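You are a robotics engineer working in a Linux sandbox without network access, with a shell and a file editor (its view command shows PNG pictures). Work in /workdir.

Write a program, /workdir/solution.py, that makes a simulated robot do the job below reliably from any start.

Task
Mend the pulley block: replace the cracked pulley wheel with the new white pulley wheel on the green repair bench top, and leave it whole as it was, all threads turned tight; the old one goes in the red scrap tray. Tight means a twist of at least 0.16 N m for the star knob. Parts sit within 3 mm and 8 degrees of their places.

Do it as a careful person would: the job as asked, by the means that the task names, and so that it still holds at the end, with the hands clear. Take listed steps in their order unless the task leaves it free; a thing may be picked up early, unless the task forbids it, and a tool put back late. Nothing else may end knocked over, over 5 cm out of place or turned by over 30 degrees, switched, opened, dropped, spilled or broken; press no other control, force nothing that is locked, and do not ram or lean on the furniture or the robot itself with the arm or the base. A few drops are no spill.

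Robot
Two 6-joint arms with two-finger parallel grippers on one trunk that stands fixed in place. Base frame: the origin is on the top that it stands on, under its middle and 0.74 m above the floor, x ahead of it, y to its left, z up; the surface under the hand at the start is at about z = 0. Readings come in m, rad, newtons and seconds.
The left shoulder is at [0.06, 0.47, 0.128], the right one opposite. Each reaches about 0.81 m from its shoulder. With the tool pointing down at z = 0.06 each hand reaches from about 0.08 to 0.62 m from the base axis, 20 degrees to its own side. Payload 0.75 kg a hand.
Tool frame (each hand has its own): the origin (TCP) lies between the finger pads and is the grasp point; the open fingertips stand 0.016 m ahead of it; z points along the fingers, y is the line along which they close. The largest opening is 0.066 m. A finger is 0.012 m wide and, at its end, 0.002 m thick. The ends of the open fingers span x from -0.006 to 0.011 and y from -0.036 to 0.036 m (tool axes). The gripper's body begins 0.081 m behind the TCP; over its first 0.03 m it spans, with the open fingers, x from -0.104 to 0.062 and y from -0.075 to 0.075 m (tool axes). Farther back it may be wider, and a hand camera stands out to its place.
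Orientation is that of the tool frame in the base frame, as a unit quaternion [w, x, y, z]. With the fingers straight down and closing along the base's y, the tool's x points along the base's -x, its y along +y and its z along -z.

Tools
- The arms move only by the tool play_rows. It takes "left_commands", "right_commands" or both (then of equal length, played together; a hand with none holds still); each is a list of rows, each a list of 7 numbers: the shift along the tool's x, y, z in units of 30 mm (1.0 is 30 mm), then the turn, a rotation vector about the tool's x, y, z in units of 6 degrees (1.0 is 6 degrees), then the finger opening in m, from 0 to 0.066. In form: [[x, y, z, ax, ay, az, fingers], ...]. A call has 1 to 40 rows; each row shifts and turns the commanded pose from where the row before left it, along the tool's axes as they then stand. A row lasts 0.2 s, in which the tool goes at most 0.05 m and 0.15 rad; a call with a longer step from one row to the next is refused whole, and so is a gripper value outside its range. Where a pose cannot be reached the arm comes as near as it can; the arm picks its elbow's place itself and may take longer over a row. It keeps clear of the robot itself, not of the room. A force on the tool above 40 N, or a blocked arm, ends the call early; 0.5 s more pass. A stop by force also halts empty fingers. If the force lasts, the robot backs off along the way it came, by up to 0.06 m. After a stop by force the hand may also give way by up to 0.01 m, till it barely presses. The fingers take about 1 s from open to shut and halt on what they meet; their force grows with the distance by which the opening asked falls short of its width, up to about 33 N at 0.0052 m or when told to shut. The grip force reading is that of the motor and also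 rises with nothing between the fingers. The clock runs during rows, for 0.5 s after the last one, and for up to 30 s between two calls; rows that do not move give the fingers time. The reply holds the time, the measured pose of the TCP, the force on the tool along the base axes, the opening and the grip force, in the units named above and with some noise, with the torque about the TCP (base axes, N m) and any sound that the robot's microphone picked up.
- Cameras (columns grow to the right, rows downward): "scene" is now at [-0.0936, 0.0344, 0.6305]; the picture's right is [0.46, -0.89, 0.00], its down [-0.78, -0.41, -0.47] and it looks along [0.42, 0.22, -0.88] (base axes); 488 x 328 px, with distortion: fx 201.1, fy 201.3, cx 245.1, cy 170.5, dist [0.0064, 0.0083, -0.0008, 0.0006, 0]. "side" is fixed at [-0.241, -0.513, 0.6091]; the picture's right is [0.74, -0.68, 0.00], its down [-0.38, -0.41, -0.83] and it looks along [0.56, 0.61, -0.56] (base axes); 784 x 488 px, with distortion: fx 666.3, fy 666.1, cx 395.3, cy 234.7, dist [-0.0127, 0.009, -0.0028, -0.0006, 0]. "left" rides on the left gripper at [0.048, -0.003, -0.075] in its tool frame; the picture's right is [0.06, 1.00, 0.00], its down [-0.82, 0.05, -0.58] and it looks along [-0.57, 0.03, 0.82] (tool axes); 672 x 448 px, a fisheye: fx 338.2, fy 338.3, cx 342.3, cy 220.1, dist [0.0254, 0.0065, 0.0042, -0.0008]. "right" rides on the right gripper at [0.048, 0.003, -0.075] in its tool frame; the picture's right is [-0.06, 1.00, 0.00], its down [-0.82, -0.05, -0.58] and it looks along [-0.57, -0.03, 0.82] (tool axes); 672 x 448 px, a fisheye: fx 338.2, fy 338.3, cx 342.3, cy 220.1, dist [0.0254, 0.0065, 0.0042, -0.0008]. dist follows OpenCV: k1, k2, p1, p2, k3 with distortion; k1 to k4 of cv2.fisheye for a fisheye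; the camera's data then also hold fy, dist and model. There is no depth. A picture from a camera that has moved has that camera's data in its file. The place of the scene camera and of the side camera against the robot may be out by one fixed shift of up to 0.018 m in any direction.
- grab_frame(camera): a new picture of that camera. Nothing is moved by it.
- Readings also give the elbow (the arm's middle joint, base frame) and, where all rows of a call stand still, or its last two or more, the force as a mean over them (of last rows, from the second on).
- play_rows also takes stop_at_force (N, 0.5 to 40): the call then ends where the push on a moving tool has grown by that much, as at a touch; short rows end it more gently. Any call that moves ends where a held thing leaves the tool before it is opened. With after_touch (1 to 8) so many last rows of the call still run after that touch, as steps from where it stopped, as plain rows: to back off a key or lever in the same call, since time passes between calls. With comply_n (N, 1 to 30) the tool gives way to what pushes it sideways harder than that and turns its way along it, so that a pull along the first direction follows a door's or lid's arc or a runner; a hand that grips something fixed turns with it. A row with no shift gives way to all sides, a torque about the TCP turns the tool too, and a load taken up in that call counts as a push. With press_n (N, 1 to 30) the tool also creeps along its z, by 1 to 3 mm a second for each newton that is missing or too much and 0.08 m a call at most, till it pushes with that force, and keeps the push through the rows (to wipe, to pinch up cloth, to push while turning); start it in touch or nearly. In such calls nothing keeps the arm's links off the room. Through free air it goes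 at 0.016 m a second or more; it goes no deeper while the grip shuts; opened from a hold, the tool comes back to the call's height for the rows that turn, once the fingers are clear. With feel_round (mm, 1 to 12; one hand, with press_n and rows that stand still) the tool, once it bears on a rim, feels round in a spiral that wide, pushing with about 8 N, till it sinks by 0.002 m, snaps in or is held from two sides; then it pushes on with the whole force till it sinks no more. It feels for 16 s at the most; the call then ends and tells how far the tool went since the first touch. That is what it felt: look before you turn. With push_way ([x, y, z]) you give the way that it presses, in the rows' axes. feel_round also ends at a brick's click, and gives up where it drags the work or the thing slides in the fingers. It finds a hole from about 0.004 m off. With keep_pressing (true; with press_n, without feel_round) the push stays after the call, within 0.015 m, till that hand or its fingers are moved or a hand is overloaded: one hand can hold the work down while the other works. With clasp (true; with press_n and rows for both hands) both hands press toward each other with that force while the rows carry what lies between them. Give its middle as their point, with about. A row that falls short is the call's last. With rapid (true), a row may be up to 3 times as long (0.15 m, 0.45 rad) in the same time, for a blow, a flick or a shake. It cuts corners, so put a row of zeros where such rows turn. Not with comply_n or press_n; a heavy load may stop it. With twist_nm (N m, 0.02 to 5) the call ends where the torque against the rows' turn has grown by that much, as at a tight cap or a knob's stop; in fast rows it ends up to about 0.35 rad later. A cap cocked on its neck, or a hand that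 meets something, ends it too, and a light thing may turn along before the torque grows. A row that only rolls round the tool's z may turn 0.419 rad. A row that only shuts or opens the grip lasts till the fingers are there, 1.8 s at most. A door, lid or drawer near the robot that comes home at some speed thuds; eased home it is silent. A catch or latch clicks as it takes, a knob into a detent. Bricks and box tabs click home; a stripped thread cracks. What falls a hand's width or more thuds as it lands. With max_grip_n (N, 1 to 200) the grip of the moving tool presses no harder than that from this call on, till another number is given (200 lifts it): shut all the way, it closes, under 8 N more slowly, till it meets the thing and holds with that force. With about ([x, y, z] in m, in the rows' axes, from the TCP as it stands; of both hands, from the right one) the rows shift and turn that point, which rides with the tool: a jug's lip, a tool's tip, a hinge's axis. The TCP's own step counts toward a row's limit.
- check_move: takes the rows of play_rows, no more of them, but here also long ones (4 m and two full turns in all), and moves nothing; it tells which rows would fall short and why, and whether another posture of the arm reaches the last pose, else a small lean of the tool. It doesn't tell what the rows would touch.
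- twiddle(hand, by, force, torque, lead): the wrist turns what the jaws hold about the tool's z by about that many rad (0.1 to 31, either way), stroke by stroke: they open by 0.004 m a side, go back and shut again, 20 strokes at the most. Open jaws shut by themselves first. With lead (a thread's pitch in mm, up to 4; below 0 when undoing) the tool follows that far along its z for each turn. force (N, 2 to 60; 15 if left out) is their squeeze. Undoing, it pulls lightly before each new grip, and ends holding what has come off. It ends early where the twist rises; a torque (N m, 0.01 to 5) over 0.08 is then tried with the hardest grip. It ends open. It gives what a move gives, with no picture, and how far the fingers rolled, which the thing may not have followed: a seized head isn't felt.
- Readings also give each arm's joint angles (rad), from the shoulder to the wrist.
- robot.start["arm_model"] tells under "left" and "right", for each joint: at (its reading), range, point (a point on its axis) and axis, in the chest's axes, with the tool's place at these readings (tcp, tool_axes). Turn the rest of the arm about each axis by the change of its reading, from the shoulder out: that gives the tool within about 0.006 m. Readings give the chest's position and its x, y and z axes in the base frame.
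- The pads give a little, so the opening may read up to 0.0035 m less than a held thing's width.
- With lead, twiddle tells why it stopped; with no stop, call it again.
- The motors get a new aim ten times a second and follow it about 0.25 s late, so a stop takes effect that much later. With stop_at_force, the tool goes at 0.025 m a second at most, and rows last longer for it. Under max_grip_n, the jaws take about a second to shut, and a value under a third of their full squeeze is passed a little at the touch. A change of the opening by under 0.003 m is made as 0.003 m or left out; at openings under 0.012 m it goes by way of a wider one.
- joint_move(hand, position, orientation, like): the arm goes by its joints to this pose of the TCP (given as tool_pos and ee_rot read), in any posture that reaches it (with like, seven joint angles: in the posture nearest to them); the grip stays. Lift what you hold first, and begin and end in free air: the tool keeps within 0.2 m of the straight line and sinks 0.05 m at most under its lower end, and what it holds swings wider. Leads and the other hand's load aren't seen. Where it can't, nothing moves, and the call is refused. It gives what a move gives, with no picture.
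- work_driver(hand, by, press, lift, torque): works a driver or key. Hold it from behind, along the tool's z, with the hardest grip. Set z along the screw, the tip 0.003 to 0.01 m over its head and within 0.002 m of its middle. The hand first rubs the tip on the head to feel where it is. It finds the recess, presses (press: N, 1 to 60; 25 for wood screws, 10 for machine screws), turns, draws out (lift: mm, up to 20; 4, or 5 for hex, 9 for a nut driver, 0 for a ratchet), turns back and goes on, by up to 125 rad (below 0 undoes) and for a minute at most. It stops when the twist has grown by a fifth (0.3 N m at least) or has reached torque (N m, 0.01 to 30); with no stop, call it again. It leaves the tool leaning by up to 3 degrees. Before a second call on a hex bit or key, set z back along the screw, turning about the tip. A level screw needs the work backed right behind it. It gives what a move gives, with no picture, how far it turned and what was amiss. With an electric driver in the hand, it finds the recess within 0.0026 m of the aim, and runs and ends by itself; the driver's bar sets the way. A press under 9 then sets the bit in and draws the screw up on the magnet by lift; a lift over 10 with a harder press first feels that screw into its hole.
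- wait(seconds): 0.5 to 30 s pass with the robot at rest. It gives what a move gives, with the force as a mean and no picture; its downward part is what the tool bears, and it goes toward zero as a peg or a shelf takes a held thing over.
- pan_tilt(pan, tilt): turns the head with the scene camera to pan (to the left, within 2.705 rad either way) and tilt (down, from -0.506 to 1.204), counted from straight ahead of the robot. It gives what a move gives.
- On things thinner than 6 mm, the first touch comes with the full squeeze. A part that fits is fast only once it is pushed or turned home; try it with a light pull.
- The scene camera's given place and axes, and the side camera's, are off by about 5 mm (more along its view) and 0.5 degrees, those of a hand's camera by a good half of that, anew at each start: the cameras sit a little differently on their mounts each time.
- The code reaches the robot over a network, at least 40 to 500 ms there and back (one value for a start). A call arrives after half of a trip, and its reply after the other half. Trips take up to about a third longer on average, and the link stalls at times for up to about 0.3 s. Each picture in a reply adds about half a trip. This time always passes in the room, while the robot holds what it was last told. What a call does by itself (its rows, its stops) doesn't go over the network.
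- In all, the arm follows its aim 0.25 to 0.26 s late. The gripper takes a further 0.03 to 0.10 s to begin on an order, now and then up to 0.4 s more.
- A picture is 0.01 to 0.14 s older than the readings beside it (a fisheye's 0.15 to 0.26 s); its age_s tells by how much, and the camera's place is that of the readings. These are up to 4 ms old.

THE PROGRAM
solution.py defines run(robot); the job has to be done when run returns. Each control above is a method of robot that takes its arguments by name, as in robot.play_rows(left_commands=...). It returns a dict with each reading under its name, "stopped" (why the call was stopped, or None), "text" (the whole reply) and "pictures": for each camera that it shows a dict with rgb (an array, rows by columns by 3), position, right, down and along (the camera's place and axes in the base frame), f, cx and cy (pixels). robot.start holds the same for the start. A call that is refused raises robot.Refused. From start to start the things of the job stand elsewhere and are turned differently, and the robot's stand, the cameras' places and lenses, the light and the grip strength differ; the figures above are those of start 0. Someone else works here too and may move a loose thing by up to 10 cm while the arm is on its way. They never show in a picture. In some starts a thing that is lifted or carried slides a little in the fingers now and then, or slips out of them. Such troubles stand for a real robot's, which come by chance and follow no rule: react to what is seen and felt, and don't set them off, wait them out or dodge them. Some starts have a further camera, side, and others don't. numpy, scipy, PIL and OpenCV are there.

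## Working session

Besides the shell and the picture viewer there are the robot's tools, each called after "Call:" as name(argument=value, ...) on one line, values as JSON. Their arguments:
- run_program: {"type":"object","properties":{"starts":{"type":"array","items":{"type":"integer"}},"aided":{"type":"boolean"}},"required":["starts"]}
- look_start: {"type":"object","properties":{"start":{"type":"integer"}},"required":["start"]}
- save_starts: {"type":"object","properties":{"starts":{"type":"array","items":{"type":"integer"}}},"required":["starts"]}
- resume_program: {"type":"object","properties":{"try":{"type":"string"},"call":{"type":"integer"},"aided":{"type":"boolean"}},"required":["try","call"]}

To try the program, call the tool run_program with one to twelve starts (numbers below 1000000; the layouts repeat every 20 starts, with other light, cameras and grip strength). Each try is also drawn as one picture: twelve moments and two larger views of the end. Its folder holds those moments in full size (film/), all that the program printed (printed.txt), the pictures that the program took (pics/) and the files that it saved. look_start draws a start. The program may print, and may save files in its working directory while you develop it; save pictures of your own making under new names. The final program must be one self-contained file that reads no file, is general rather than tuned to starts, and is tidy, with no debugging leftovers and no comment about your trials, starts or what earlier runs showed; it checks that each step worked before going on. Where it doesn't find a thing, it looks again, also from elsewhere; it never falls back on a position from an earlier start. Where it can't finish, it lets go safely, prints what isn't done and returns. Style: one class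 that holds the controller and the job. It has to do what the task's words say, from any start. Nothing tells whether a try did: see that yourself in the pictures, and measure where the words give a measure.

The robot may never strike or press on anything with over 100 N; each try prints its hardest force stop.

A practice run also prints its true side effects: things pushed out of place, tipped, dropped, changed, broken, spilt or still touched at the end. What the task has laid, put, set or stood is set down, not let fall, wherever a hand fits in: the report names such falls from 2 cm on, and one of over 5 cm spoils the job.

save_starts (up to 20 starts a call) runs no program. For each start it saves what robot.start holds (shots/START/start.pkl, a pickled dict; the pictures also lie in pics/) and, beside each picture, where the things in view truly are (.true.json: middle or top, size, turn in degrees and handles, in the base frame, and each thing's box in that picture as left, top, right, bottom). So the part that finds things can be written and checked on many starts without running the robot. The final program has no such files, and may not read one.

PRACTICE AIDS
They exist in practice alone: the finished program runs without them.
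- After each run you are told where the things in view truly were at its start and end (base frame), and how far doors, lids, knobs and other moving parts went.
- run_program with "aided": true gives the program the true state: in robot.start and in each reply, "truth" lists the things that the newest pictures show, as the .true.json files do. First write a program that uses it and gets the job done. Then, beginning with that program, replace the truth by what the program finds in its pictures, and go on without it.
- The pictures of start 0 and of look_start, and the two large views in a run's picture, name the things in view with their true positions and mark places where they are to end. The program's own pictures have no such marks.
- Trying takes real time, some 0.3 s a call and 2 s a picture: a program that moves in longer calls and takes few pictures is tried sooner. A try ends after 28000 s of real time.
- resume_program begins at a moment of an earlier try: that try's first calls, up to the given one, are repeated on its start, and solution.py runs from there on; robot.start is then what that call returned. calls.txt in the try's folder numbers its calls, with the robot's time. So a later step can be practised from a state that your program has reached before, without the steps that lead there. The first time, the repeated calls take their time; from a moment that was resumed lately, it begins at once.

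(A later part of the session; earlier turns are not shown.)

```bash
cd /workdir && sed -n 820,1180p job.py
```

```text
                         [0.002, 0.002, 0.0005, 0, 0, span])

    def locate(self, arm, part, half=0.05):
        """Looks for a part where it is thought to be, then on the bench round about; tells whether it was found."""
        view = self.look(arm, part)
        T, share = self.fit_part(view, part, part.T)
        if not part.seated:
            others, tray = tops(view.solids), self.parts['tray']
            for score, guess in sightings(view.pic, view.camera, view.hidden, FACES[part.kind], part.T[:2, 3], half):
                if part is not tray and covers(FACES['tray'], apply(inv(tray.T), guess[:3, 3])):
                    guess = raised(guess, TRAY_FLOOR)
                if score > 0.35 and part_clearance(guess, part.kind, others[others[:, 2] > 0.008]) > -0.004:
                    T, share = max((T, share), self.fit_part(view, part, guess, 0.003 + 0.05 * FACES[part.kind].a),
                                   key=lambda fit: fit[1])
        if share > 0.5:
            part.T, part.lost = T, False
            self.clutter = self.clutter[~covers(FACES[part.kind], apply(inv(T), self.clutter), 0.025)]
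        return share > 0.5

    def is_bare(self, view, part, T):
        """Whether the bench is bare where the held part is to go; what stands there is noted as clutter."""
        grid = square_grid((0, 0, 0), 0.105, 0.003).reshape(-1, 3)
        points, eye = apply(T, grid[covers(FACES[part.kind], grid, 0.014)]), view.camera[:3, 3]
        ways = (points - eye) / norm(points - eye, axis=1)[:, None]
        pixels = project(view.pic, apply(inv(view.camera), points))
        behind = cast([grown(s, 0.003) for s in self.solids()], eye, ways)[1] >= 0
        seen = inside(pixels, view.hidden) & ~behind
        column, row = pixels[seen].astype(int).T
        strange = points[seen][~looks_like(view.pic, 'bench')[row, column]]
        if len(strange) < 10:
            return True
        self.clutter = np.vstack([self.clutter, strange + [0, 0, 0.03]])
        return False

    # ---- the bench ----

    def add_part(self, name, kind, T, seated=True):
        """A part has a pose, a seat in the block and, if it is a knob, some turn of its thread engaged."""
        self.parts[name] = SimpleNamespace(kind=kind, label=name if isinstance(name, str) else kind, T=T, seat=T,
                                           seated=seated, lost=False, in_hand=None, spot=None, thread=THREAD)

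    def survey(self):
        """Finds the block, the tray, the new wheel and the free bench with the scene camera."""
        for pan, tilt in ((0, 1.0), (0.4, 0.8), (-0.4, 0.8)):
            self.note(self.robot.pan_tilt(pan=pan, tilt=tilt))
            pic = balanced(self.robot.grab_frame(camera='scene')['pictures']['scene'])
            camera, nothing = camera_pose(pic), np.zeros(pic['rgb'].shape[:2], bool)
            found = [sightings(pic, camera, nothing, FACES[kind], (0.25, 0), 0.42, floor)[0]
                     for kind, floor in (('cover', 0.054), ('tray', 0), ('wheel', 0))]
            if min(score for score, _ in found) > 0.85:
                break
            self.call_on(None)
        else:
            raise RuntimeError('the block, the tray and the new wheel were not all seen')
        block = found[0][1]
        world = inv(pose((*block[:2, 3], 0), (0, 0, heading(block) - np.pi / 2)))
        for arm in self.arms.values():
            arm.base = world
        self.add_part('plate', 'plate', pose())
        self.add_part('cover', 'cover', pose((0, 0, 0.054), (0, 0, np.pi / 2)))
        for end in (-1, 1):
            for kind, z in (('wheel', 0.028), ('spacer', 0.046), ('washer', 0.062), ('knob', 0.071)):
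                self.add_part((kind, end), kind, pose((0, end * AXLE_Y, z), (0, 0, np.pi / 2)))
        self.add_part('tray', 'tray', world @ found[1][1], False)
        self.add_part('new wheel', 'wheel', world @ found[2][1], False)
        self.world = world
        self.map_bench(pic, world @ camera)

    def map_bench(self, pic, camera):
        """Notes where the bench is bare, and takes all else that is not a part for a steep heap."""
        cell = 0.006
        grid = square_grid((0, 0, 0), 0.55, cell)
        green = from_above(pic, camera, 2.0 * looks_like(pic, 'bench') - 1, grid)
        ways = (grid - camera[:3, 3]).reshape(-1, 3)
        known = cast(self.solids(), camera[:3, 3], ways / norm(ways, axis=1)[:, None])[1].reshape(green.shape) >= 0
        strange = (green < 0) & (distance_transform_edt(~known) > 4)
        strange = cv2.morphologyEx(strange.astype(np.uint8), cv2.MORPH_OPEN, np.ones((2, 2))) > 0
        depth = distance_transform_edt(strange) * cell
        heaps = (grid + (0.015 + 2.7 * depth)[..., None] * [0, 0, 1])[strange & (depth < 0.1)]
        base = self.base(self.arms['left'])
        columns = [solid('cyl', 0.05, 0, 0, 0.2, 'black', (*at[:2], 0))
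                   for at in [self.robot.start['chest position']] + [arm.pivots[0] for arm in self.arms.values()]]
        self.clutter = np.vstack([heaps, tops(placed(base, columns))])
        self.spots = grid[::2, ::2][distance_transform_edt((green != 0) & ~strange)[::2, ::2] * cell > 0.035]

    def obstacles(self, without=()):
        held = [arm.held for arm in self.arms.values()]
        return np.vstack([self.clutter, tops(self.solids(without=[*without, *held]))])

    def stretch(self, arm, T):
        """Distance from the shoulder to the wrist with the tool at this pose."""
        return norm(apply(T, np.array([0, 0, -0.2])) - apply(self.base(arm), arm.pivots[1]))

    def drawn_in(self, arm, T, stretch):
        """This pose, or the nearest one on its level that stretches the arm no farther than that."""
        way = (apply(self.base(arm), arm.pivots[0]) - T[:3, 3]) * [1, 1, 0]
        while self.stretch(arm, T) > stretch:
            T = pose(0.002 * way / norm(way)) @ T
        return T

    def posture(self, arm, T):
        """Joint readings that reach a pose comfortably, or None."""
        if self.stretch(arm, T) > 0.588:
            return None
        x, y = (apply(inv(self.base(arm)), T[:3, 3]) - arm.pivots[0])[:2]
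        seed = arm.at.copy()
        seed[0] += np.arctan2(y, x) - np.arctan2(*(arm.home[:3, 3] - arm.pivots[0])[1::-1])
        spin = heading(self.base(arm) @ self.forward(arm, seed)[0]) - heading(T)
        seed[5] = (seed[5] + arm.roll_sign * spin + np.pi) % (2 * np.pi) - np.pi
        q = self.joints_for(arm, T, seed)
        return q if q is not None and abs(q[5]) < 2.2 else None

    def clearance(self, arm, T, points):
        room = hand_clearance(T, arm.width if arm.held else arm.opening, points)
        return min(room, part_clearance(T @ arm.held.in_hand, arm.held.kind, points)) if arm.held else room

    def travel(self, arm, goal, within=None):
        """Takes the hand, pointing down, over all that stands in the way to the goal."""
        start, q, points = self.tool(arm), self.posture(arm, goal), self.obstacles()
        if q is None:
            raise RuntimeError(f'a place is out of reach of the {arm.name} arm')
        spin = q[0] - arm.q[0] - arm.roll_sign * (q[5] - arm.q[5])
        spin += (heading(goal) - heading(start) - spin + np.pi) % (2 * np.pi) - np.pi
        way = goal[:3, 3] - start[:3, 3]
        count = int(np.ceil(max(norm(way[:2]) / 0.022, abs(spin) / 0.11, 1)))
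        path = []
        for share in np.arange(count + 1) / count:
            T = downward(start[:3, 3] + share * way, heading(start) + share * spin)
            T[2, 3] = max(T[2, 3], TIP + 0.04)
            while T[2, 3] < 0.14 and self.clearance(arm, raised(T, -0.005), points) < 0.012:
                T[2, 3] += 0.005
            path.append(T)
        heights = maximum_filter1d([T[2, 3] for T in path], 3)
        self.move(arm, *(self.drawn_in(arm, raised(T, z - T[2, 3]), 0.598) for T, z in zip(path, heights)), goal)
        if within:
            self.settle(arm, goal, within)

    def rest(self, arm):
        """Takes an arm out of the way, to its own side."""
        place = apply(self.base(arm), arm.pivots[0] * [1, 1, 0] + [0.2, -0.08 * arm.side, 0.2])
        if norm(self.tool(arm)[:3, 3] - place) > 0.03:
            self.travel(arm, downward(place, heading(self.base(arm)) - arm.side * np.pi / 4))

    def call_on(self, arm):
        for other in self.arms.values():
            if other is not arm:
                self.rest(other)

    def learn_arm(self, arm):
        """Calibrates an arm from views of the block."""
        self.call_on(arm)
        self.see_fingers(arm, balanced(self.robot.start['pictures'][arm.name]))
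        s, along = arm.side, -arm.side * np.pi / 2
        views = [((0, 0.09, 0.18), 0), ((-0.09, 0.03, 0.15), 1.57), ((0, 0.16, 0.1), 0), ((0.03, 0.09, 0.15), -0.6),
                 ((0, 0, 0.135), 0), ((-0.05, 0.1, 0.2), 0.6), ((-0.03, 0.14, 0.14), 0.3), ((0.02, 0.05, 0.18), -0.3)]
        for (x, y, z), turn in views:
            self.travel(arm, self.drawn_in(arm, downward((x, s * y, z), along + s * turn), 0.57))
            pic = self.snap(arm)
            self.see_fingers(arm, pic)
            if self.see_block(arm, pic):
                self.see_wheels(arm, pic)
            if len(arm.views) >= 5 and arm.finger_views:
                return
        raise RuntimeError(f'the {arm.name} hand did not get a good sight of the block')

    def grasps(self, arm, kind, T):
        """The hand's reachable poses on a part that stands at T, the best first."""
        grip, options = GRIPS[kind], []
        points = self.obstacles(without=[part for part in self.parts.values() if part.T is T])
        for turn in np.arange(0, 2 * np.pi - 0.01, grip.symmetry):
            G = T @ pose(turn=(0, 0, turn)) @ grip.tool
            q = self.posture(arm, raised(G, 0.04))
            if q is not None:
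                options.append((min(hand_clearance(G, grip.opening, points), 0.02) - 0.003 * abs(q[5]), G))
        return [G for _, G in sorted(options, key=lambda option: -option[0])]

    def over_seat(self, arm, part):
        """The hand's pose on a part in its seat, with the fingers across the block."""
        seat = self.parts['plate'].T @ part.seat
        return downward(seat[:3, 3], heading(seat) - (arm.side + 1) * np.pi / 2) @ np.diag([-1.0, 1, -1, 1])

    def free_spot(self, part, arms):
        """A pose near the block where these arms can put a part down and take it again."""
        kept = [tops(placed(p.spot, SHAPES[p.kind])) for p in self.parts.values() if p.spot is not None and p is not part]
        gone = [p for p in self.parts.values() if p is part or p.seated and p.kind == 'knob' != part.kind]
        points, grip = np.vstack([self.obstacles(without=gone), *kept]), GRIPS[part.kind]
        spans = np.array([norm((self.spots - apply(self.base(arm), arm.pivots[0]))[:, :2], axis=1) for arm in arms])
        order = norm(self.spots - (0 if part.spot is None else part.spot[:3, 3]), axis=1).argsort()
        spots = self.spots[order[((spans > 0.2) & (spans < 0.545))[:, order].all(0)]]
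        for room, far in ((0.025, 0.26), (0.014, 0.28), (0.01, 0.5)):
            for spot in spots[norm(spots, axis=1) < far]:
                near = points[abs(points - spot)[:, :2].max(1) < 0.16]
                poses = [next((T for T in (pose(spot, (0, 0, arm.side * np.radians(turn))) for turn in (-90, -45, 0, -135))
                               if part_clearance(T, part.kind, near) > 1.6 * room
                               and hand_clearance(T @ grip.tool, grip.opening, near) > room
                               and self.posture(arm, T @ grip.tool) is not None), None) for arm in arms]
                if all(T is not None for T in poses):
                    return poses[0]
        raise RuntimeError('there is no room on the bench')

    def search(self, part):
        """Looks for a part that is not where it was thought to be: on its axle, round about, then all over."""
        centre = part.T[:3, 3] * [1, 1, 0]
        if part.lost and part.kind != 'tray' and norm((centre - part.seat[:3, 3])[:2]) < 0.02 and self.fell_home(part):
            return
        part.lost, part.T = True, pose(centre)
        if self.look_round(part, centre, (0, 1.2, -1.2)):
            return
        self.call_on(None)
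        for pan, tilt in ((0, 1.1), (0.7, 1.0), (-0.7, 1.0)):
            self.note(self.robot.pan_tilt(pan=pan, tilt=tilt))
            pic = balanced(self.robot.grab_frame(camera='scene')['pictures']['scene'])
            camera, others = self.world @ camera_pose(pic), tops(self.solids())
            nothing = np.zeros(pic['rgb'].shape[:2], bool)
            for score, T in sightings(pic, camera, nothing, FACES[part.kind], centre, 0.4, count=5):
                if score > 0.6 and part_clearance(T, part.kind, others) > 0 and self.look_round(part, T[:3, 3], (0,)):
                    return
        raise RuntimeError(f'the {part.label} is nowhere to be seen')

    def look_round(self, part, centre, turns):
        """Looks for a part from above, with the nearer hand turned in these ways."""
        arm = min(self.arms.values(), key=lambda arm: self.stretch(arm, downward(centre, 0)) - 0.1 * (arm is self.main))
        self.call_on(arm)
        arm.opening = arm.opening if arm.held else OPEN
        x, y, _ = centre - apply(self.base(arm), arm.pivots[0])
        for turn in turns:
            T = downward(centre + [0, 0, 0.17], np.arctan2(y, x) + turn) @ pose((0.03, 0, 0))
            T = self.drawn_in(arm, T, 0.58)
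            if self.posture(arm, T) is not None and self.clearance(arm, T, self.obstacles()) > 0.01:
                self.travel(arm, T)
                part.T = pose(centre)
                if self.locate(arm, part, 0.2):
                    return True
        return False

    def fell_home(self, part):
        """Whether a part that slipped over its axle is now on that axle."""
        view = self.visit(self.main, part)
        part.thread = 0.0
        T, share = self.fit_part(view, part, self.resting(part), 0.002)
        if share > 0.5:
            part.T, part.seated, part.lost = T, True, False
        return share > 0.5

    # ---- handling ----

    def reaches(self, arm, part):
        if part.seated:
            return self.stretch(arm, downward(part.T[:3, 3] * [1, 1, 0] + [0, 0, 0.13], 0)) < 0.585
        return bool(self.grasps(arm, 'cracked' if part.kind == 'tray' else part.kind, part.T))

    def resting(self, part):
        """A part's pose on its axle; a knob stands as high as its thread is undone."""
        undone = THREAD - np.clip(part.thread, 0, THREAD) if part.kind == 'knob' else 0
        return raised(self.parts['plate'].T @ part.seat, undone * LEAD)

    def lose(self, arm):
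        part = arm.held
        part.T, part.lost, arm.held = self.where(part), True, None
        self.plate_seen_by = None
        return part

    def take(self, arm, part, G):
        """Comes down on a part from just above it and grips it."""
        self.settle(arm, raised(G, FACES[part.kind].z1 + 0.012), 0.001)
        self.move(arm, raised(G, 0.003), step=0.012)
        self.settle(arm, G, 0.0006, 3)
        self.close_on(arm, part)

    def close_on(self, arm, part):
        if abs(self.grip(arm, 0, max_grip_n=20) - GRIPS[part.kind].width) > 0.003:
            raise RuntimeError(f'the fingers did not close on the {part.label}')
        x, _, z = apply(inv(self.tool(arm)), part.T[:3, 3])
        part.in_hand, part.seated, arm.held = pose((x, 0, z)) @ np.diag([-1.0, 1, -1, 1]), False, part

    def let_go(self, arm, floor):
        """Opens the fingers and draws them up clear of the part, which stands at this height."""
        part = arm.held
        T = self.where(part)
        part.T, arm.held = pose((*T[:2, 3], floor), (0, 0, heading(T))), None
        self.move(arm, raised(self.tool(arm), 0.0003), learn=False, still=0)
        self.grip(arm, GRIPS[part.kind].opening)
        self.rise(arm, max(floor + FACES[part.kind].z1, AXLE_TOP if part.seated else 0.032))

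    def rise(self, arm, top):
        """Lifts the fingertips, and what they hold, straight up to above this height."""
        foot = min(self.tool(arm)[2, 3] - TIP, self.where(arm.held)[2, 3] if arm.held else 1)
        if foot < top + 0.011:
            self.move(arm, raised(self.tool(arm), top + 0.012 - foot), step=0.006 if arm.held else 0.012, learn=False)

    def hand_for(self, arm, T):
        """The tool's pose that brings the held part to T."""
        return T @ inv(arm.held.in_hand)

    def set_down(self, arm, T):
        """Lowers the held part until it stands at T."""
        goal = self.hand_for(arm, T)
        error = self.move(arm, raised(goal, 0.005), step=0.008, learn=False)[2]
        for depth in (0.0015, 0.003, 0.005):
            if error < -0.004:
                break
            error = self.move(arm, raised(goal, -depth), step=0.004, learn=False)[2]
            if error < -0.001:
                break
        if self.where(arm.held)[2, 3] > T[2, 3] + 0.004:
            raise RuntimeError(f'the {arm.held.label} did not come all the way down')

    def park(self, arm, *takers):
        """Puts the held part on the bench, within reach of these other arms too."""
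        part = arm.held
        self.call_on(arm)
        for _ in range(5):
            T = self.free_spot(part, [arm, *takers])
            self.travel(arm, raised(T, 0.04) @ GRIPS[part.kind].tool)
            if self.is_bare(self.see_held(arm), part, T):
                break
        else:
            raise RuntimeError(f'no bare place was found for the {part.label}')
        self.set_down(arm, T)
        self.let_go(arm, 0)
        part.spot = None
        if not self.locate(arm, part):
            self.search(part)

    def fetch(self, arm, part):
        """Picks a part up from the bench."""
        for _ in range(5):
            options, before = self.grasps(arm, part.kind, part.T), part.T
            if not options:
                raise RuntimeError(f'the {part.label} is out of reach of the {arm.name} arm')
            self.call_on(arm)
            arm.opening = GRIPS[part.kind].opening
            self.travel(arm, raised(options[0], 0.04))
            if not self.locate(arm, part):
                self.search(part)
            elif norm(part.T[:3, 3] - before[:3, 3]) < 0.012:
                G = pose(part.T[:3, 3] - before[:3, 3]) @ options[0]
                return self.take(arm, part, self.lined_up(part, G) if part.kind in YAW_SEARCH else G)
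        raise RuntimeError(f'the {part.label} does not stay in one place')

    @staticmethod
    def lined_up(part, G):
        """The grasp on a part whose heading is nearest to that of G."""
        grip = GRIPS[part.kind]
        steps = np.round((heading(G) - heading(part.T)) / grip.symmetry)
        return part.T @ pose(turn=(0, 0, steps * grip.symmetry)) @ grip.tool

    def above_seat(self, arm, part, top):
        """Takes the open hand over a part's seat, the fingertips above this height; gives the grasp there."""
        self.call_on(arm)
        arm.opening = GRIPS[part.kind].opening
        G = self.over_seat(arm, part) @ GRIPS[part.kind].tool
        self.travel(arm, raised(G, top + TIP + 0.012 - G[2, 3]))
        return G

    def visit(self, arm, part):
        """Looks at the axle of a part from above."""
        self.above_seat(arm, part, AXLE_TOP + 0.025 * part.lost)
        return self.see_plate(arm)

    def take_off(self, arm, part):
```

```bash
cd /workdir && sed -n 1180,1500p job.py; cat solution.py; cat dev/exp3.py
```

```text
    def take_off(self, arm, part):
        """Takes a part off its axle."""
        if part.kind == 'knob':
            self.unscrew(arm, part)
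        else:
            self.visit(arm, part)
            part.T = self.resting(part)
            self.take(arm, part, self.over_seat(arm, part) @ GRIPS[part.kind].tool)
        self.plate_seen_by = None
        self.rise(arm, AXLE_TOP)

    def get(self, arm, part):
        """Gets a part into this hand, by way of the other hand and the bench if it is out of reach."""
        other = self.helper if arm is self.main else self.main
        if not self.reaches(arm, part):
            (self.take_off if part.seated else self.fetch)(other, part)
            self.park(other, arm)
        (self.take_off if part.seated else self.fetch)(arm, part)

    def thread_on(self, arm, T, nudge):
        """Brings the held part over the axle's end, in line with its seat T, and lowers it by a few millimetres."""
        over = pose((*nudge, AXLE_TOP - T[2, 3])) @ T
        self.rise(arm, AXLE_TOP - 0.004)
        self.settle(arm, self.hand_for(arm, raised(over, 0.009)), 0.001)
        self.see_held(arm)
        self.settle(arm, self.hand_for(arm, raised(over, 0.004)), 0.0005)
        for depth in (0.002, 0.005, 0.0065):
            error = self.move(arm, self.hand_for(arm, raised(over, -depth)), step=0.003, learn=False)[2]
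            if depth + error > 0.004 or error < -0.003:
                break

    def fit(self, arm):
        """Puts the held part on its axle."""
        part, T = arm.held, self.over_seat(arm, arm.held)
        self.travel(arm, self.hand_for(arm, raised(T, AXLE_TOP + 0.013 - T[2, 3])))
        self.plate_seen_by = None
        for nudge in NUDGES:
            self.thread_on(arm, T, nudge)
            self.see_held(arm)
            if self.where(part)[2, 3] < AXLE_TOP - 0.0028:
                break
        else:
            raise RuntimeError(f'the {part.label} did not go on its axle')
        self.set_down(arm, pose((*nudge / 2, 0)) @ T)
        part.seated = True
        self.let_go(arm, T[2, 3])
        if self.fit_part(self.see_plate(arm), part, self.resting(part), 0.002)[1] < 0.3:
            part.seated, part.lost = False, True
            raise RuntimeError(f'the {part.label} is not seen in its place')

    # ---- knobs ----

    @staticmethod
    def rolled(arm):
        """How far the wrist is rolled, clockwise from above."""
        return arm.roll_sign * arm.q[5]

    def roll(self, arm, angle, shift=(0, 0, 0), **options):
        """Rolls the tool about its own axis, clockwise from above, after a row for the fingers and a small shift."""
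        count = int(np.ceil(abs(angle) / 0.41))
        start = pose(self.base(arm)[:3, :3].T @ shift) @ arm.command
        rows = [start @ pose(turn=(0, 0, angle * (k + 1) / count)) for k in range(count)]
        return self.play(arm, [arm.command] * (abs(arm.width - arm.opening) > 0.01 and not arm.held) + rows, **options)

    def reach_knob(self, arm, part):
        """Lowers the open fingers round a knob on its axle."""
        part.T = pose(self.resting(part)[:3, 3], (0, 0, heading(part.T)))
        G = self.above_seat(arm, part, part.T[2, 3] + FACES['knob'].z1)
        if not self.locate(arm, part):
            part.seated, part.lost = False, True
            raise RuntimeError('a knob is not seen on its axle')
        G = self.lined_up(part, G)
        self.settle(arm, raised(G, 0.03), 0.001)
        self.move(arm, raised(G, 0.002), step=0.01)
        self.settle(arm, G, 0.0006, 3)

    def wind_back(self, arm, part, way):
        """Lets go of a knob and rolls back by whole lobes, to where a stroke in this direction begins."""
        arm.opening = GRIPS['knob'].opening
        height = self.resting(part)[2, 3] - part.T[2, 3]
        part.T = raised(part.T, height)
        self.roll(arm, -way * LOBE * np.floor((way * self.rolled(arm) + STROKE / 2 + 0.17) / LOBE),
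                  arm.drift + [0, 0, height], still=0)
        arm.drift = 0.6 * ((part.T @ GRIPS['knob'].tool)[:3, 3] - self.tool(arm)[:3, 3]).clip(-0.003, 0.003)

    def stroke(self, arm, part, angle, **options):
        """Grips a knob and turns it; tells whether it turned all the way."""
        arm.opening, before = 0 if arm.held else 0.028, self.rolled(arm)
        free = self.roll(arm, angle, still=1, max_grip_n=20 if arm.held else 15, **options)
        if arm.width < GRIPS['knob'].width - 0.003:
            raise RuntimeError('the fingers missed a knob')
        part.thread += self.rolled(arm) - before
        return free

    def is_fast(self, arm):
        """Whether the held knob resists a light pull."""
        level = self.tool(arm)
        error = self.move(arm, raised(level, 0.005), step=0.003, learn=False)[2]
        fast = 2500 * error - self.force(arm) > 14.5
        if fast:
            self.move(arm, level, learn=False, still=1)
        return fast

    def unscrew(self, arm, part):
        """Undoes a knob and ends holding it; the fingers never open within a little of the thread's end."""
        self.reach_knob(arm, part)
        arm.drift = np.zeros(3)
        for _ in range(14):
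            self.wind_back(arm, part, -1)
            angle = STROKE / 2 + self.rolled(arm)
            self.stroke(arm, part, -(part.thread - 1.5 if -1.5 < part.thread - angle < 0.9 and part.thread > 2 else angle))
            if part.thread < 0:
                part.T = raised(part.T, self.resting(part)[2, 3] - part.T[2, 3])
                self.close_on(arm, part)
                if not self.is_fast(arm):
                    return
                part.thread, part.seated, arm.held = 1.5, True, None
        raise RuntimeError('a knob does not come off')

    def start_thread(self, arm):
        """Sets the held knob on its axle and turns it until its thread has caught."""
        part, T = arm.held, self.over_seat(arm, arm.held)
        self.travel(arm, self.hand_for(arm, raised(T, AXLE_TOP + 0.013 - T[2, 3])))
        self.plate_seen_by = None
        for nudge in NUDGES:
            self.rise(arm, AXLE_TOP - 0.004)
            self.roll(arm, -STROKE / 2 - self.rolled(arm), still=1)
            self.thread_on(arm, pose(T[:3, 3], (0, 0, heading(self.where(part)))), nudge)
            if norm(part.in_hand[:2, 3]) > 0.003 or norm(part.in_hand[:2, 2]) > 0.07:
                raise RuntimeError('a knob sits askew in the fingers')
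            part.thread = 0.0
            if self.stroke(arm, part, STROKE / 2 - self.rolled(arm), twist_nm=0.15) and self.is_fast(arm):
                part.T = pose((*self.where(part)[:2, 3] / 2 + T[:2, 3] / 2, self.resting(part)[2, 3]))
                part.seated, arm.held = True, None
                return
            self.roll(arm, -STROKE / 2 - self.rolled(arm), still=1)
        raise RuntimeError('the thread of a knob does not catch')

    def tighten(self, arm, part):
        """Runs a knob down, the fingers being round it, and turns it tight in small steps."""
        arm.drift, idle = np.zeros(3), []
        for k in range(12):
            self.wind_back(arm, part, 1)
            if k == 0:
                self.settle(arm, downward((part.T @ GRIPS['knob'].tool)[:3, 3], heading(self.tool(arm))), 0.0007, 3)
                arm.drift = np.zeros(3)
            angle = min(STROKE / 2 - self.rolled(arm), max(THREAD - 1.4 - part.thread, 0.05))
            if self.stroke(arm, part, angle, twist_nm=0.15) and angle > 3:
                idle.append(self.torque(arm))
                continue
            rest = min(np.median(idle), 0.15) if idle else 0.06
            while self.rolled(arm) < STROKE / 2 + 0.25 and part.thread < THREAD + 4 * np.pi:
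                self.stroke(arm, part, np.interp(self.torque(arm) - rest, [0.03, 0.06, 0.16], [0.2, 0.07, 0.045]))
                if self.torque(arm) > max(TIGHT, rest + 0.23):
                    return self.leave_knob(arm, part)
        raise RuntimeError('a knob does not get tight')

    def torque(self, arm):
        """The twist against a clockwise turn of the tool."""
        return self.reply[arm.name + '_ft_torque'][2]

    def leave_knob(self, arm, part):
        """Lets go of a tight knob and sees that it sits on its washer."""
        part.thread = THREAD
        part.T = pose((*part.T[:2, 3], part.seat[2, 3]), (0, 0, heading(self.tool(arm))))
        self.roll(arm, -0.03, still=1)
        self.grip(arm, GRIPS['knob'].opening)
        self.rise(arm, part.T[2, 3] + FACES['knob'].z1)
        if not self.locate(arm, part) or norm(part.T[:3, 3] - part.seat[:3, 3]) > 0.003:
            raise RuntimeError('a knob is not seen in its place')

    # ---- the job ----

    def prepare(self):
        """Finds everything, gets to know both arms and shares out the bench."""
        self.survey()
        ends = [downward((0, end * AXLE_Y, 0.13), 0) for end in (-1, 1)]
        self.main, self.helper = sorted(self.arms.values(), key=lambda arm: max(self.stretch(arm, T) for T in ends))
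        self.learn_arm(self.helper)
        self.learn_arm(self.main)
        self.end = max(self.brownness, key=self.brownness.get)
        if self.brownness[self.end] < 20 + 2 * self.brownness[-self.end]:
            raise RuntimeError('it is not clear which wheel is the cracked one')
        old, new, tray = self.parts['wheel', self.end], self.parts['new wheel'], self.parts['tray']
        old.kind, old.label, new.seat = 'cracked', 'cracked wheel', old.seat
        if not any(self.reaches(arm, old) and self.reaches(arm, tray) for arm in self.arms.values()):
            old.spot = self.free_spot(old, [self.main, self.helper])
        if not self.reaches(self.main, new):
            new.spot = self.free_spot(new, [self.helper, self.main])
        for name in ('cover', ('knob', -1), ('knob', 1), ('washer', -1), ('washer', 1), ('spacer', self.end)):
            self.parts[name].spot = self.free_spot(self.parts[name], [self.main])

    def lay_aside(self, part):
        if part.seated:
            self.get(self.main, part)
            self.park(self.main)

    def scrap(self, part):
        tray = self.parts['tray']
        arm = max((self.main, self.helper), key=lambda arm: 2 * self.reaches(arm, tray) + self.reaches(arm, part))
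        self.get(arm, part)
        for _ in range(4):
            before, options = tray.T, self.grasps(arm, 'cracked', pose(tray.T[:3, 3] * [1, 1, 0] + [0, 0, TRAY_FLOOR]))
            if not options:
                raise RuntimeError('the tray is out of reach')
            self.call_on(arm)
            self.travel(arm, self.drawn_in(arm, raised(options[0], 0.05) @ pose((0.04, 0, 0)), 0.585))
            if not self.locate(arm, tray, 0.13):
                self.search(tray)
            elif norm(tray.T[:3, 3] - before[:3, 3]) < 0.035:
                break
        else:
            raise RuntimeError('the tray does not stay in one place')
        T = pose((*tray.T[:2, 3], TRAY_FLOOR), (0, 0, heading(options[0])))
        self.settle(arm, self.hand_for(arm, raised(T, 0.042)), 0.002)
        self.see_held(arm)
        self.set_down(arm, T)
        self.let_go(arm, TRAY_FLOOR)
        if not self.locate(arm, part) or abs(apply(inv(tray.T), part.T[:3, 3])[:2]).max() > 0.035:
            raise RuntimeError('the cracked wheel is not seen in the tray')

    def put_back(self, part):
        arm = self.main
        if part.seated and part.kind == 'knob' and part.thread > np.pi:
            self.reach_knob(arm, part)
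            return self.tighten(arm, part)
        if part.seated and part.kind != 'knob':
            return
        if self.plate_seen_by is not arm and not part.seated:
            self.visit(arm, part)
        self.get(arm, part)
        if part.kind != 'knob':
            return self.fit(arm)
        self.start_thread(arm)
        self.tighten(arm, part)

    def free_hands(self):
        """Draws both hands clear of what they were at, and puts down what they hold."""
        for arm in self.arms.values():
            if not arm.held:
                self.grip(arm, min(OPEN, max(arm.width + 0.015, 0.036)))
            over_block = (abs(self.tool(arm)[:2, 3]) < [0.07, 0.13]).all()
            self.rise(arm, 0.108 if over_block and not arm.held else AXLE_TOP if over_block else 0.035)
            if arm.held:
                self.park(arm)

    def persist(self, step, *part):
        """Does a step; where it goes wrong, gets back to known ground and tries again."""
        for attempt in range(5):
            try:
                if attempt:
                    self.free_hands()
                for missing in [p for p in self.parts.values() if p.lost]:
                    self.search(missing)
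                return step(*part)
            except (RuntimeError, self.robot.Refused) as trouble:
                print(f'Trying again, because {trouble}.')
        raise RuntimeError('that went wrong five times')

    def steps(self):
        far, parts = -self.main.side, self.parts
        outer = [parts[kind, end] for kind in ('knob', 'washer') for end in (far, -far)]
        inner = [parts['cover'], parts['spacer', self.end]]
        return ([('take off', self.lay_aside, part) for part in outer + inner]
                + [('scrap', self.scrap, parts['wheel', self.end])]
                + [('fit', self.put_back, part) for part in [parts['new wheel'], *inner[::-1], *outer[2:], *outer[:2]]])

    def mend(self):
        undone = ['the whole job']
        try:
            self.persist(self.prepare)
            steps = self.steps()
            undone = [f'{verb} the {part.label}' for verb, _, part in steps]
            for _, step, part in steps:
                self.persist(step, part)
                undone.pop(0)
            self.call_on(None)
        except (RuntimeError, self.robot.Refused) as trouble:
            print(f"Stopped, because {trouble}. Not done: {', '.join(undone) or 'moving the arms away'}.")
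            self.let_be()

    def let_be(self):
        """Leaves nothing in the hands, and the hands clear."""
        try:
            self.free_hands()
            self.call_on(None)
        except (RuntimeError, self.robot.Refused) as trouble:
            print(f'The hands are not clear, because {trouble}.')


def run(robot):
    PulleyMender(robot).mend()
import sys; sys.path[:0]=['/workdir','/workdir/dev']
from exp3 import *
def run(robot):
    j=setup(robot);j.mend();print('end',j.robot.n,round(time.time()-j.t0))
from dbg import *
import time,job
NAMES=dict(knob='star knob',washer='thick washer',cover='cover plate',wheel='white pulley',cracked='cracked',tray='scrap tray',spacer='spacer')
_bp=job.best_pose;_fr=job.fit_rims
SH=[]
def fr(*a):
    r=_fr(*a);SH.append(round(float(r[1]),2));return r
job.fit_rims=fr
def sh():
    r=SH[:];SH.clear();return r
class X(PulleyMender):
    def p(j,*a): print(' ',j.robot.n,*a,file=j.robot.log2,flush=True)
    def snap(j,a):
        raw=j.robot.grab_frame(camera=a.name)['pictures'][a.name];tag=':'.join(f for f in (sys._getframe(k).f_code.co_name for k in (2,3,4,5)))
        pickle.dump(dict(pic=raw,state={k:v for k,v in state(j).items() if k not in('spots','clutter')},tag=tag,arm=a.name,truth=j.robot.truth),open(f'look{j.robot.n:03d}.pkl','wb'))
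        return balanced(raw)
    def persist(j,step,*part):
        super().persist(step,*part);j.done=getattr(j,'done',-1)+1
        pickle.dump(state(j),open(f'state{j.robot.n:03d}.pkl','wb'));j.p('CHECKPOINT',j.done,step.__name__,[p.label for p in part],'clock',j.reply['clock'],'wall',round(time.time()-j.t0))
    def show(j,a,tag=''): j.p(tag,'tcp',j.tool(a)[:3,3]*1e3,'w',a.width,'F',j.reply[a.name+'_force'],'q6',round(a.q[5],2))
    def see_block(j,a,pic):
        b=j.tool(a);ok=super().see_block(a,pic);j.p('block',a.name,ok,gap(j.tool(a),b)*1e3);return ok
    def see_plate(j,a):
        v=super().see_plate(a);j.p('plate',twist(j.parts['plate'].T)[[0,1,5]]*1e3,sh());return v
    def see_held(j,a):
        b=a.held.in_hand;v=super().see_held(a);j.p('held',a.held.label,a.held.in_hand[:3,3]*1e3,'change',twist(inv(b)@a.held.in_hand)*1e3,'foot',j.where(a.held)[:3,3]*1e3,sh());return v
    def locate(j,a,p,*k):
        b=p.T;ok=super().locate(a,p,*k);j.p('locate',p.label,ok,p.T[:3,3]*1e3,'change',gap(p.T,b)[[0,1,2,5]]*1e3,sh());return ok
    def is_bare(j,*a):
        r=super().is_bare(*a)
        if not r: j.p('NOT BARE')
        return r
    def search(j,p): j.p('SEARCH',p.label);super().search(p)
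    def lose(j,a): j.p('LOST',a.held.label,j.where(a.held)[:3,3]*1e3,j.reply['stopped']);return super().lose(a)
    def free_hands(j): j.p('FREE HANDS',sys.exc_info()[1]);super().free_hands()
    def set_down(j,a,T):
        super().set_down(a,T);j.show(a,'set down %.1f'%((j.where(a.held)[2,3]-T[2,3])*1e3))
    def thread_on(j,a,T,n):
        super().thread_on(a,T,n);j.show(a,'threaded %.1f %s'%((AXLE_TOP-j.where(a.held)[2,3])*1e3,n*1e3))
    def fit(j,a): super().fit(a);j.p('seat share',sh())
    def close_on(j,a,p):
        try: super().close_on(a,p)
        finally: j.show(a,'gripped %s %s'%(p.label,None if p.in_hand is None else p.in_hand[:3,3]*1e3))
    def is_fast(j,a):
        z=j.tool(a)[2,3];m=j.move
        def mv(*k,**o): e=m(*k,**o);j.p('pull error',round(e[2]*1e3,1),'F',j.force(a));return e
        j.move=mv
        try: r=super().is_fast(a)
        finally: del j.move
        j.p('fast',r);return r
    def stroke(j,a,p,angle,**o):
        r=super().stroke(a,p,angle,**o);j.p('stroke %.2f'%angle,r,'turns %.2f'%(p.thread/6.283),'off',(j.tool(a)[:3,3]-(p.T@GRIPS['knob'].tool)[:3,3])*1e3,'w',a.width,'Fz',j.force(a),'Tz',j.torque(a));return r
def setup(robot,cls=X):
    robot=Spy(robot);j=cls(robot);j.t0=time.time();return j
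def resume(robot,path,cls=X):
    n=int(path[-7:-4]);robot=Spy(robot,n);j=cls.__new__(cls);vars(j).update(pickle.load(open('/workdir/runs/'+path,'rb')));j.robot=robot;j.t0=time.time();return j
def go_on(j,last=99):
    for _,step,part in j.steps()[j.done:last]: j.persist(step,part)
    j.call_on(None)
```

```bash
cd /workdir && cat runs/011_start35/printed.txt | head -30; cat runs/011_start35/log.txt | cut -c1-220 | head -120; cat dev/dbg.py
```

```text
Trying again, because row 2 steps farther than a row can; nothing moved.
Trying again, because row 2 steps farther than a row can; nothing moved.
Trying again, because row 2 steps farther than a row can; nothing moved.
Trying again, because row 2 steps farther than a row can; nothing moved.
Trying again, because row 2 steps farther than a row can; nothing moved.
Stopped, because that went wrong five times. Not done: take off the knob, take off the knob, take off the washer, take off the washer, take off the cover, take off the spacer, scrap the cracked wheel, fit the new wheel, fit the spacer, fit the cover, fit the washer, fit the washer, fit the knob, fit the knob.
end 87 326
  5 block left True [  -5.5    10.61   -3.14   19.85  -34.28 -124.41]
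  7 block left True [ 1.6  -0.88  0.77  0.8  -0.44  0.47]
  9 block left True [ 1.04 -0.25  0.96  1.32 -1.06  0.72]
  11 block left True [0.07 0.03 0.21 0.62 0.18 0.45]
  13 block left True [ 0.04  0.42 -0.74  0.24  0.48  0.1 ]
  16 block right True [-20.1    7.7    0.95 -15.1   15.25 -75.41]
  18 block right True [ 2.08  2.05  1.65 -1.39  2.14  0.64]
  20 block right True [ 0.43 -0.1   0.33 -3.14 -1.33  0.49]
  22 block right True [ 0.08 -0.49  0.09  0.15  0.29  0.22]
  24 block right True [-0.49  0.02 -0.4  -0.11 -0.76  0.05]
  24 CHECKPOINT 0 prepare [] clock 59.8 wall 78
  26 locate knob True [ 0.24 43.61 70.81] change [ 0.24  0.51 -0.19  5.1 ] [0.62]
  33 stroke -5.39 True turns 5.19 off [-0.35 -0.23  0.82] w 0.0348 Fz -0.2 Tz -0.05
  33 FREE HANDS None
  38 locate knob True [ 0.24 43.7  71.98] change [  0.24   0.6   -0.31 130.87] [0.65]
  45 stroke -5.25 True turns 4.36 off [1.14 0.82 1.14] w 0.0347 Fz 3.9 Tz -0.09
  47 stroke -5.24 True turns 3.53 off [1.11 0.53 0.96] w 0.0348 Fz 4.6 Tz -0.03
  49 stroke -5.23 True turns 2.70 off [ 0.67  0.29 -0.64] w 0.0348 Fz 4.5 Tz -0.08
  49 FREE HANDS None
  54 locate knob True [ 0.52 44.03 75.84] change [ 0.52  0.93 -0.19 -8.23] [0.69]
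  59 stroke -5.27 True turns 1.86 off [ 0.75  0.64 -1.2 ] w 0.0348 Fz 4.5 Tz -0.07
  59 FREE HANDS None
  64 locate knob True [ 0.33 43.93 77.14] change [ 0.33  0.83 -0.14  9.08] [0.69]
  71 stroke -5.26 True turns 1.03 off [ 0.37  0.18 -1.13] w 0.0348 Fz 5.8 Tz -0.07
  71 FREE HANDS None
  76 locate knob True [ 0.01 44.13 78.24] change [ 0.01  1.03 -0.29  3.92] [0.69]
  83 stroke -5.25 True turns 0.19 off [-0.05 -0.37 -3.33] w 0.0333 Fz 3.4 Tz -0.05
  83 FREE HANDS that went wrong five times
import sys,pickle,time,copy,numpy as np,cv2
sys.path[:0]=['/workdir','/workdir/dev']
from job import *
np.set_printoptions(precision=2,suppress=True,linewidth=200)
class Spy:
    """counts calls, keeps texts"""
    def __init__(s,robot,n=0): s.r=robot;s.n=n;s.start=robot.start;s.Refused=robot.Refused;s.truth=None;s.log=open('texts.txt','w');s.log2=open('log.txt','w')
    def __getattr__(s,k):
        f=getattr(s.r,k)
        def g(**a):
            r=f(**a);s.n+=1
            if 'truth' in r: s.truth=r['truth']
            t=[l for l in r['text'].split('\n') if not l.startswith(('left_','right_','chest','head','clock','taken','truth')) and 'joints allow' not in l]
            s.log.write(f"{s.n} {k} {({x:y for x,y in a.items() if 'commands' not in x})} t={r.get('clock')} stopped={r['stopped']} {t}\n");s.log.flush()
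            return r
        return g
def state(j): return {k:v for k,v in vars(j).items() if k not in('robot',) and not callable(v)}
def draw(pic,Tc,solids,edges=None,z=2,box=None):
    im=cv2.resize(pic['rgb'][:,:,::-1],None,fx=z,fy=z,interpolation=cv2.INTER_CUBIC);o=Tc[:3,3]
    for s in solids:
        X,t=outline(s,o,0.001);dist=np.linalg.norm(X-o,axis=1);d,w=cast(solids,o,(X-o)/dist[:,None])
        for p in project(pic,apply(inv(Tc),X[d>dist-0.0005])): 
            u,v=np.rint((p+.5)*z-.5).astype(int)
            if 0<=u<im.shape[1] and 0<=v<im.shape[0]: im[v:v+1+(z>2),u:u+1+(z>2)]=(255,0,255)
    if edges is not None:
        for p in edges.pixels: cv2.circle(im,tuple(np.rint((p+.5)*z-.5).astype(int)),1,(0,255,255),-1)
    return im if box is None else im[box[1]*z:box[3]*z,box[0]*z:box[2]*z]
```

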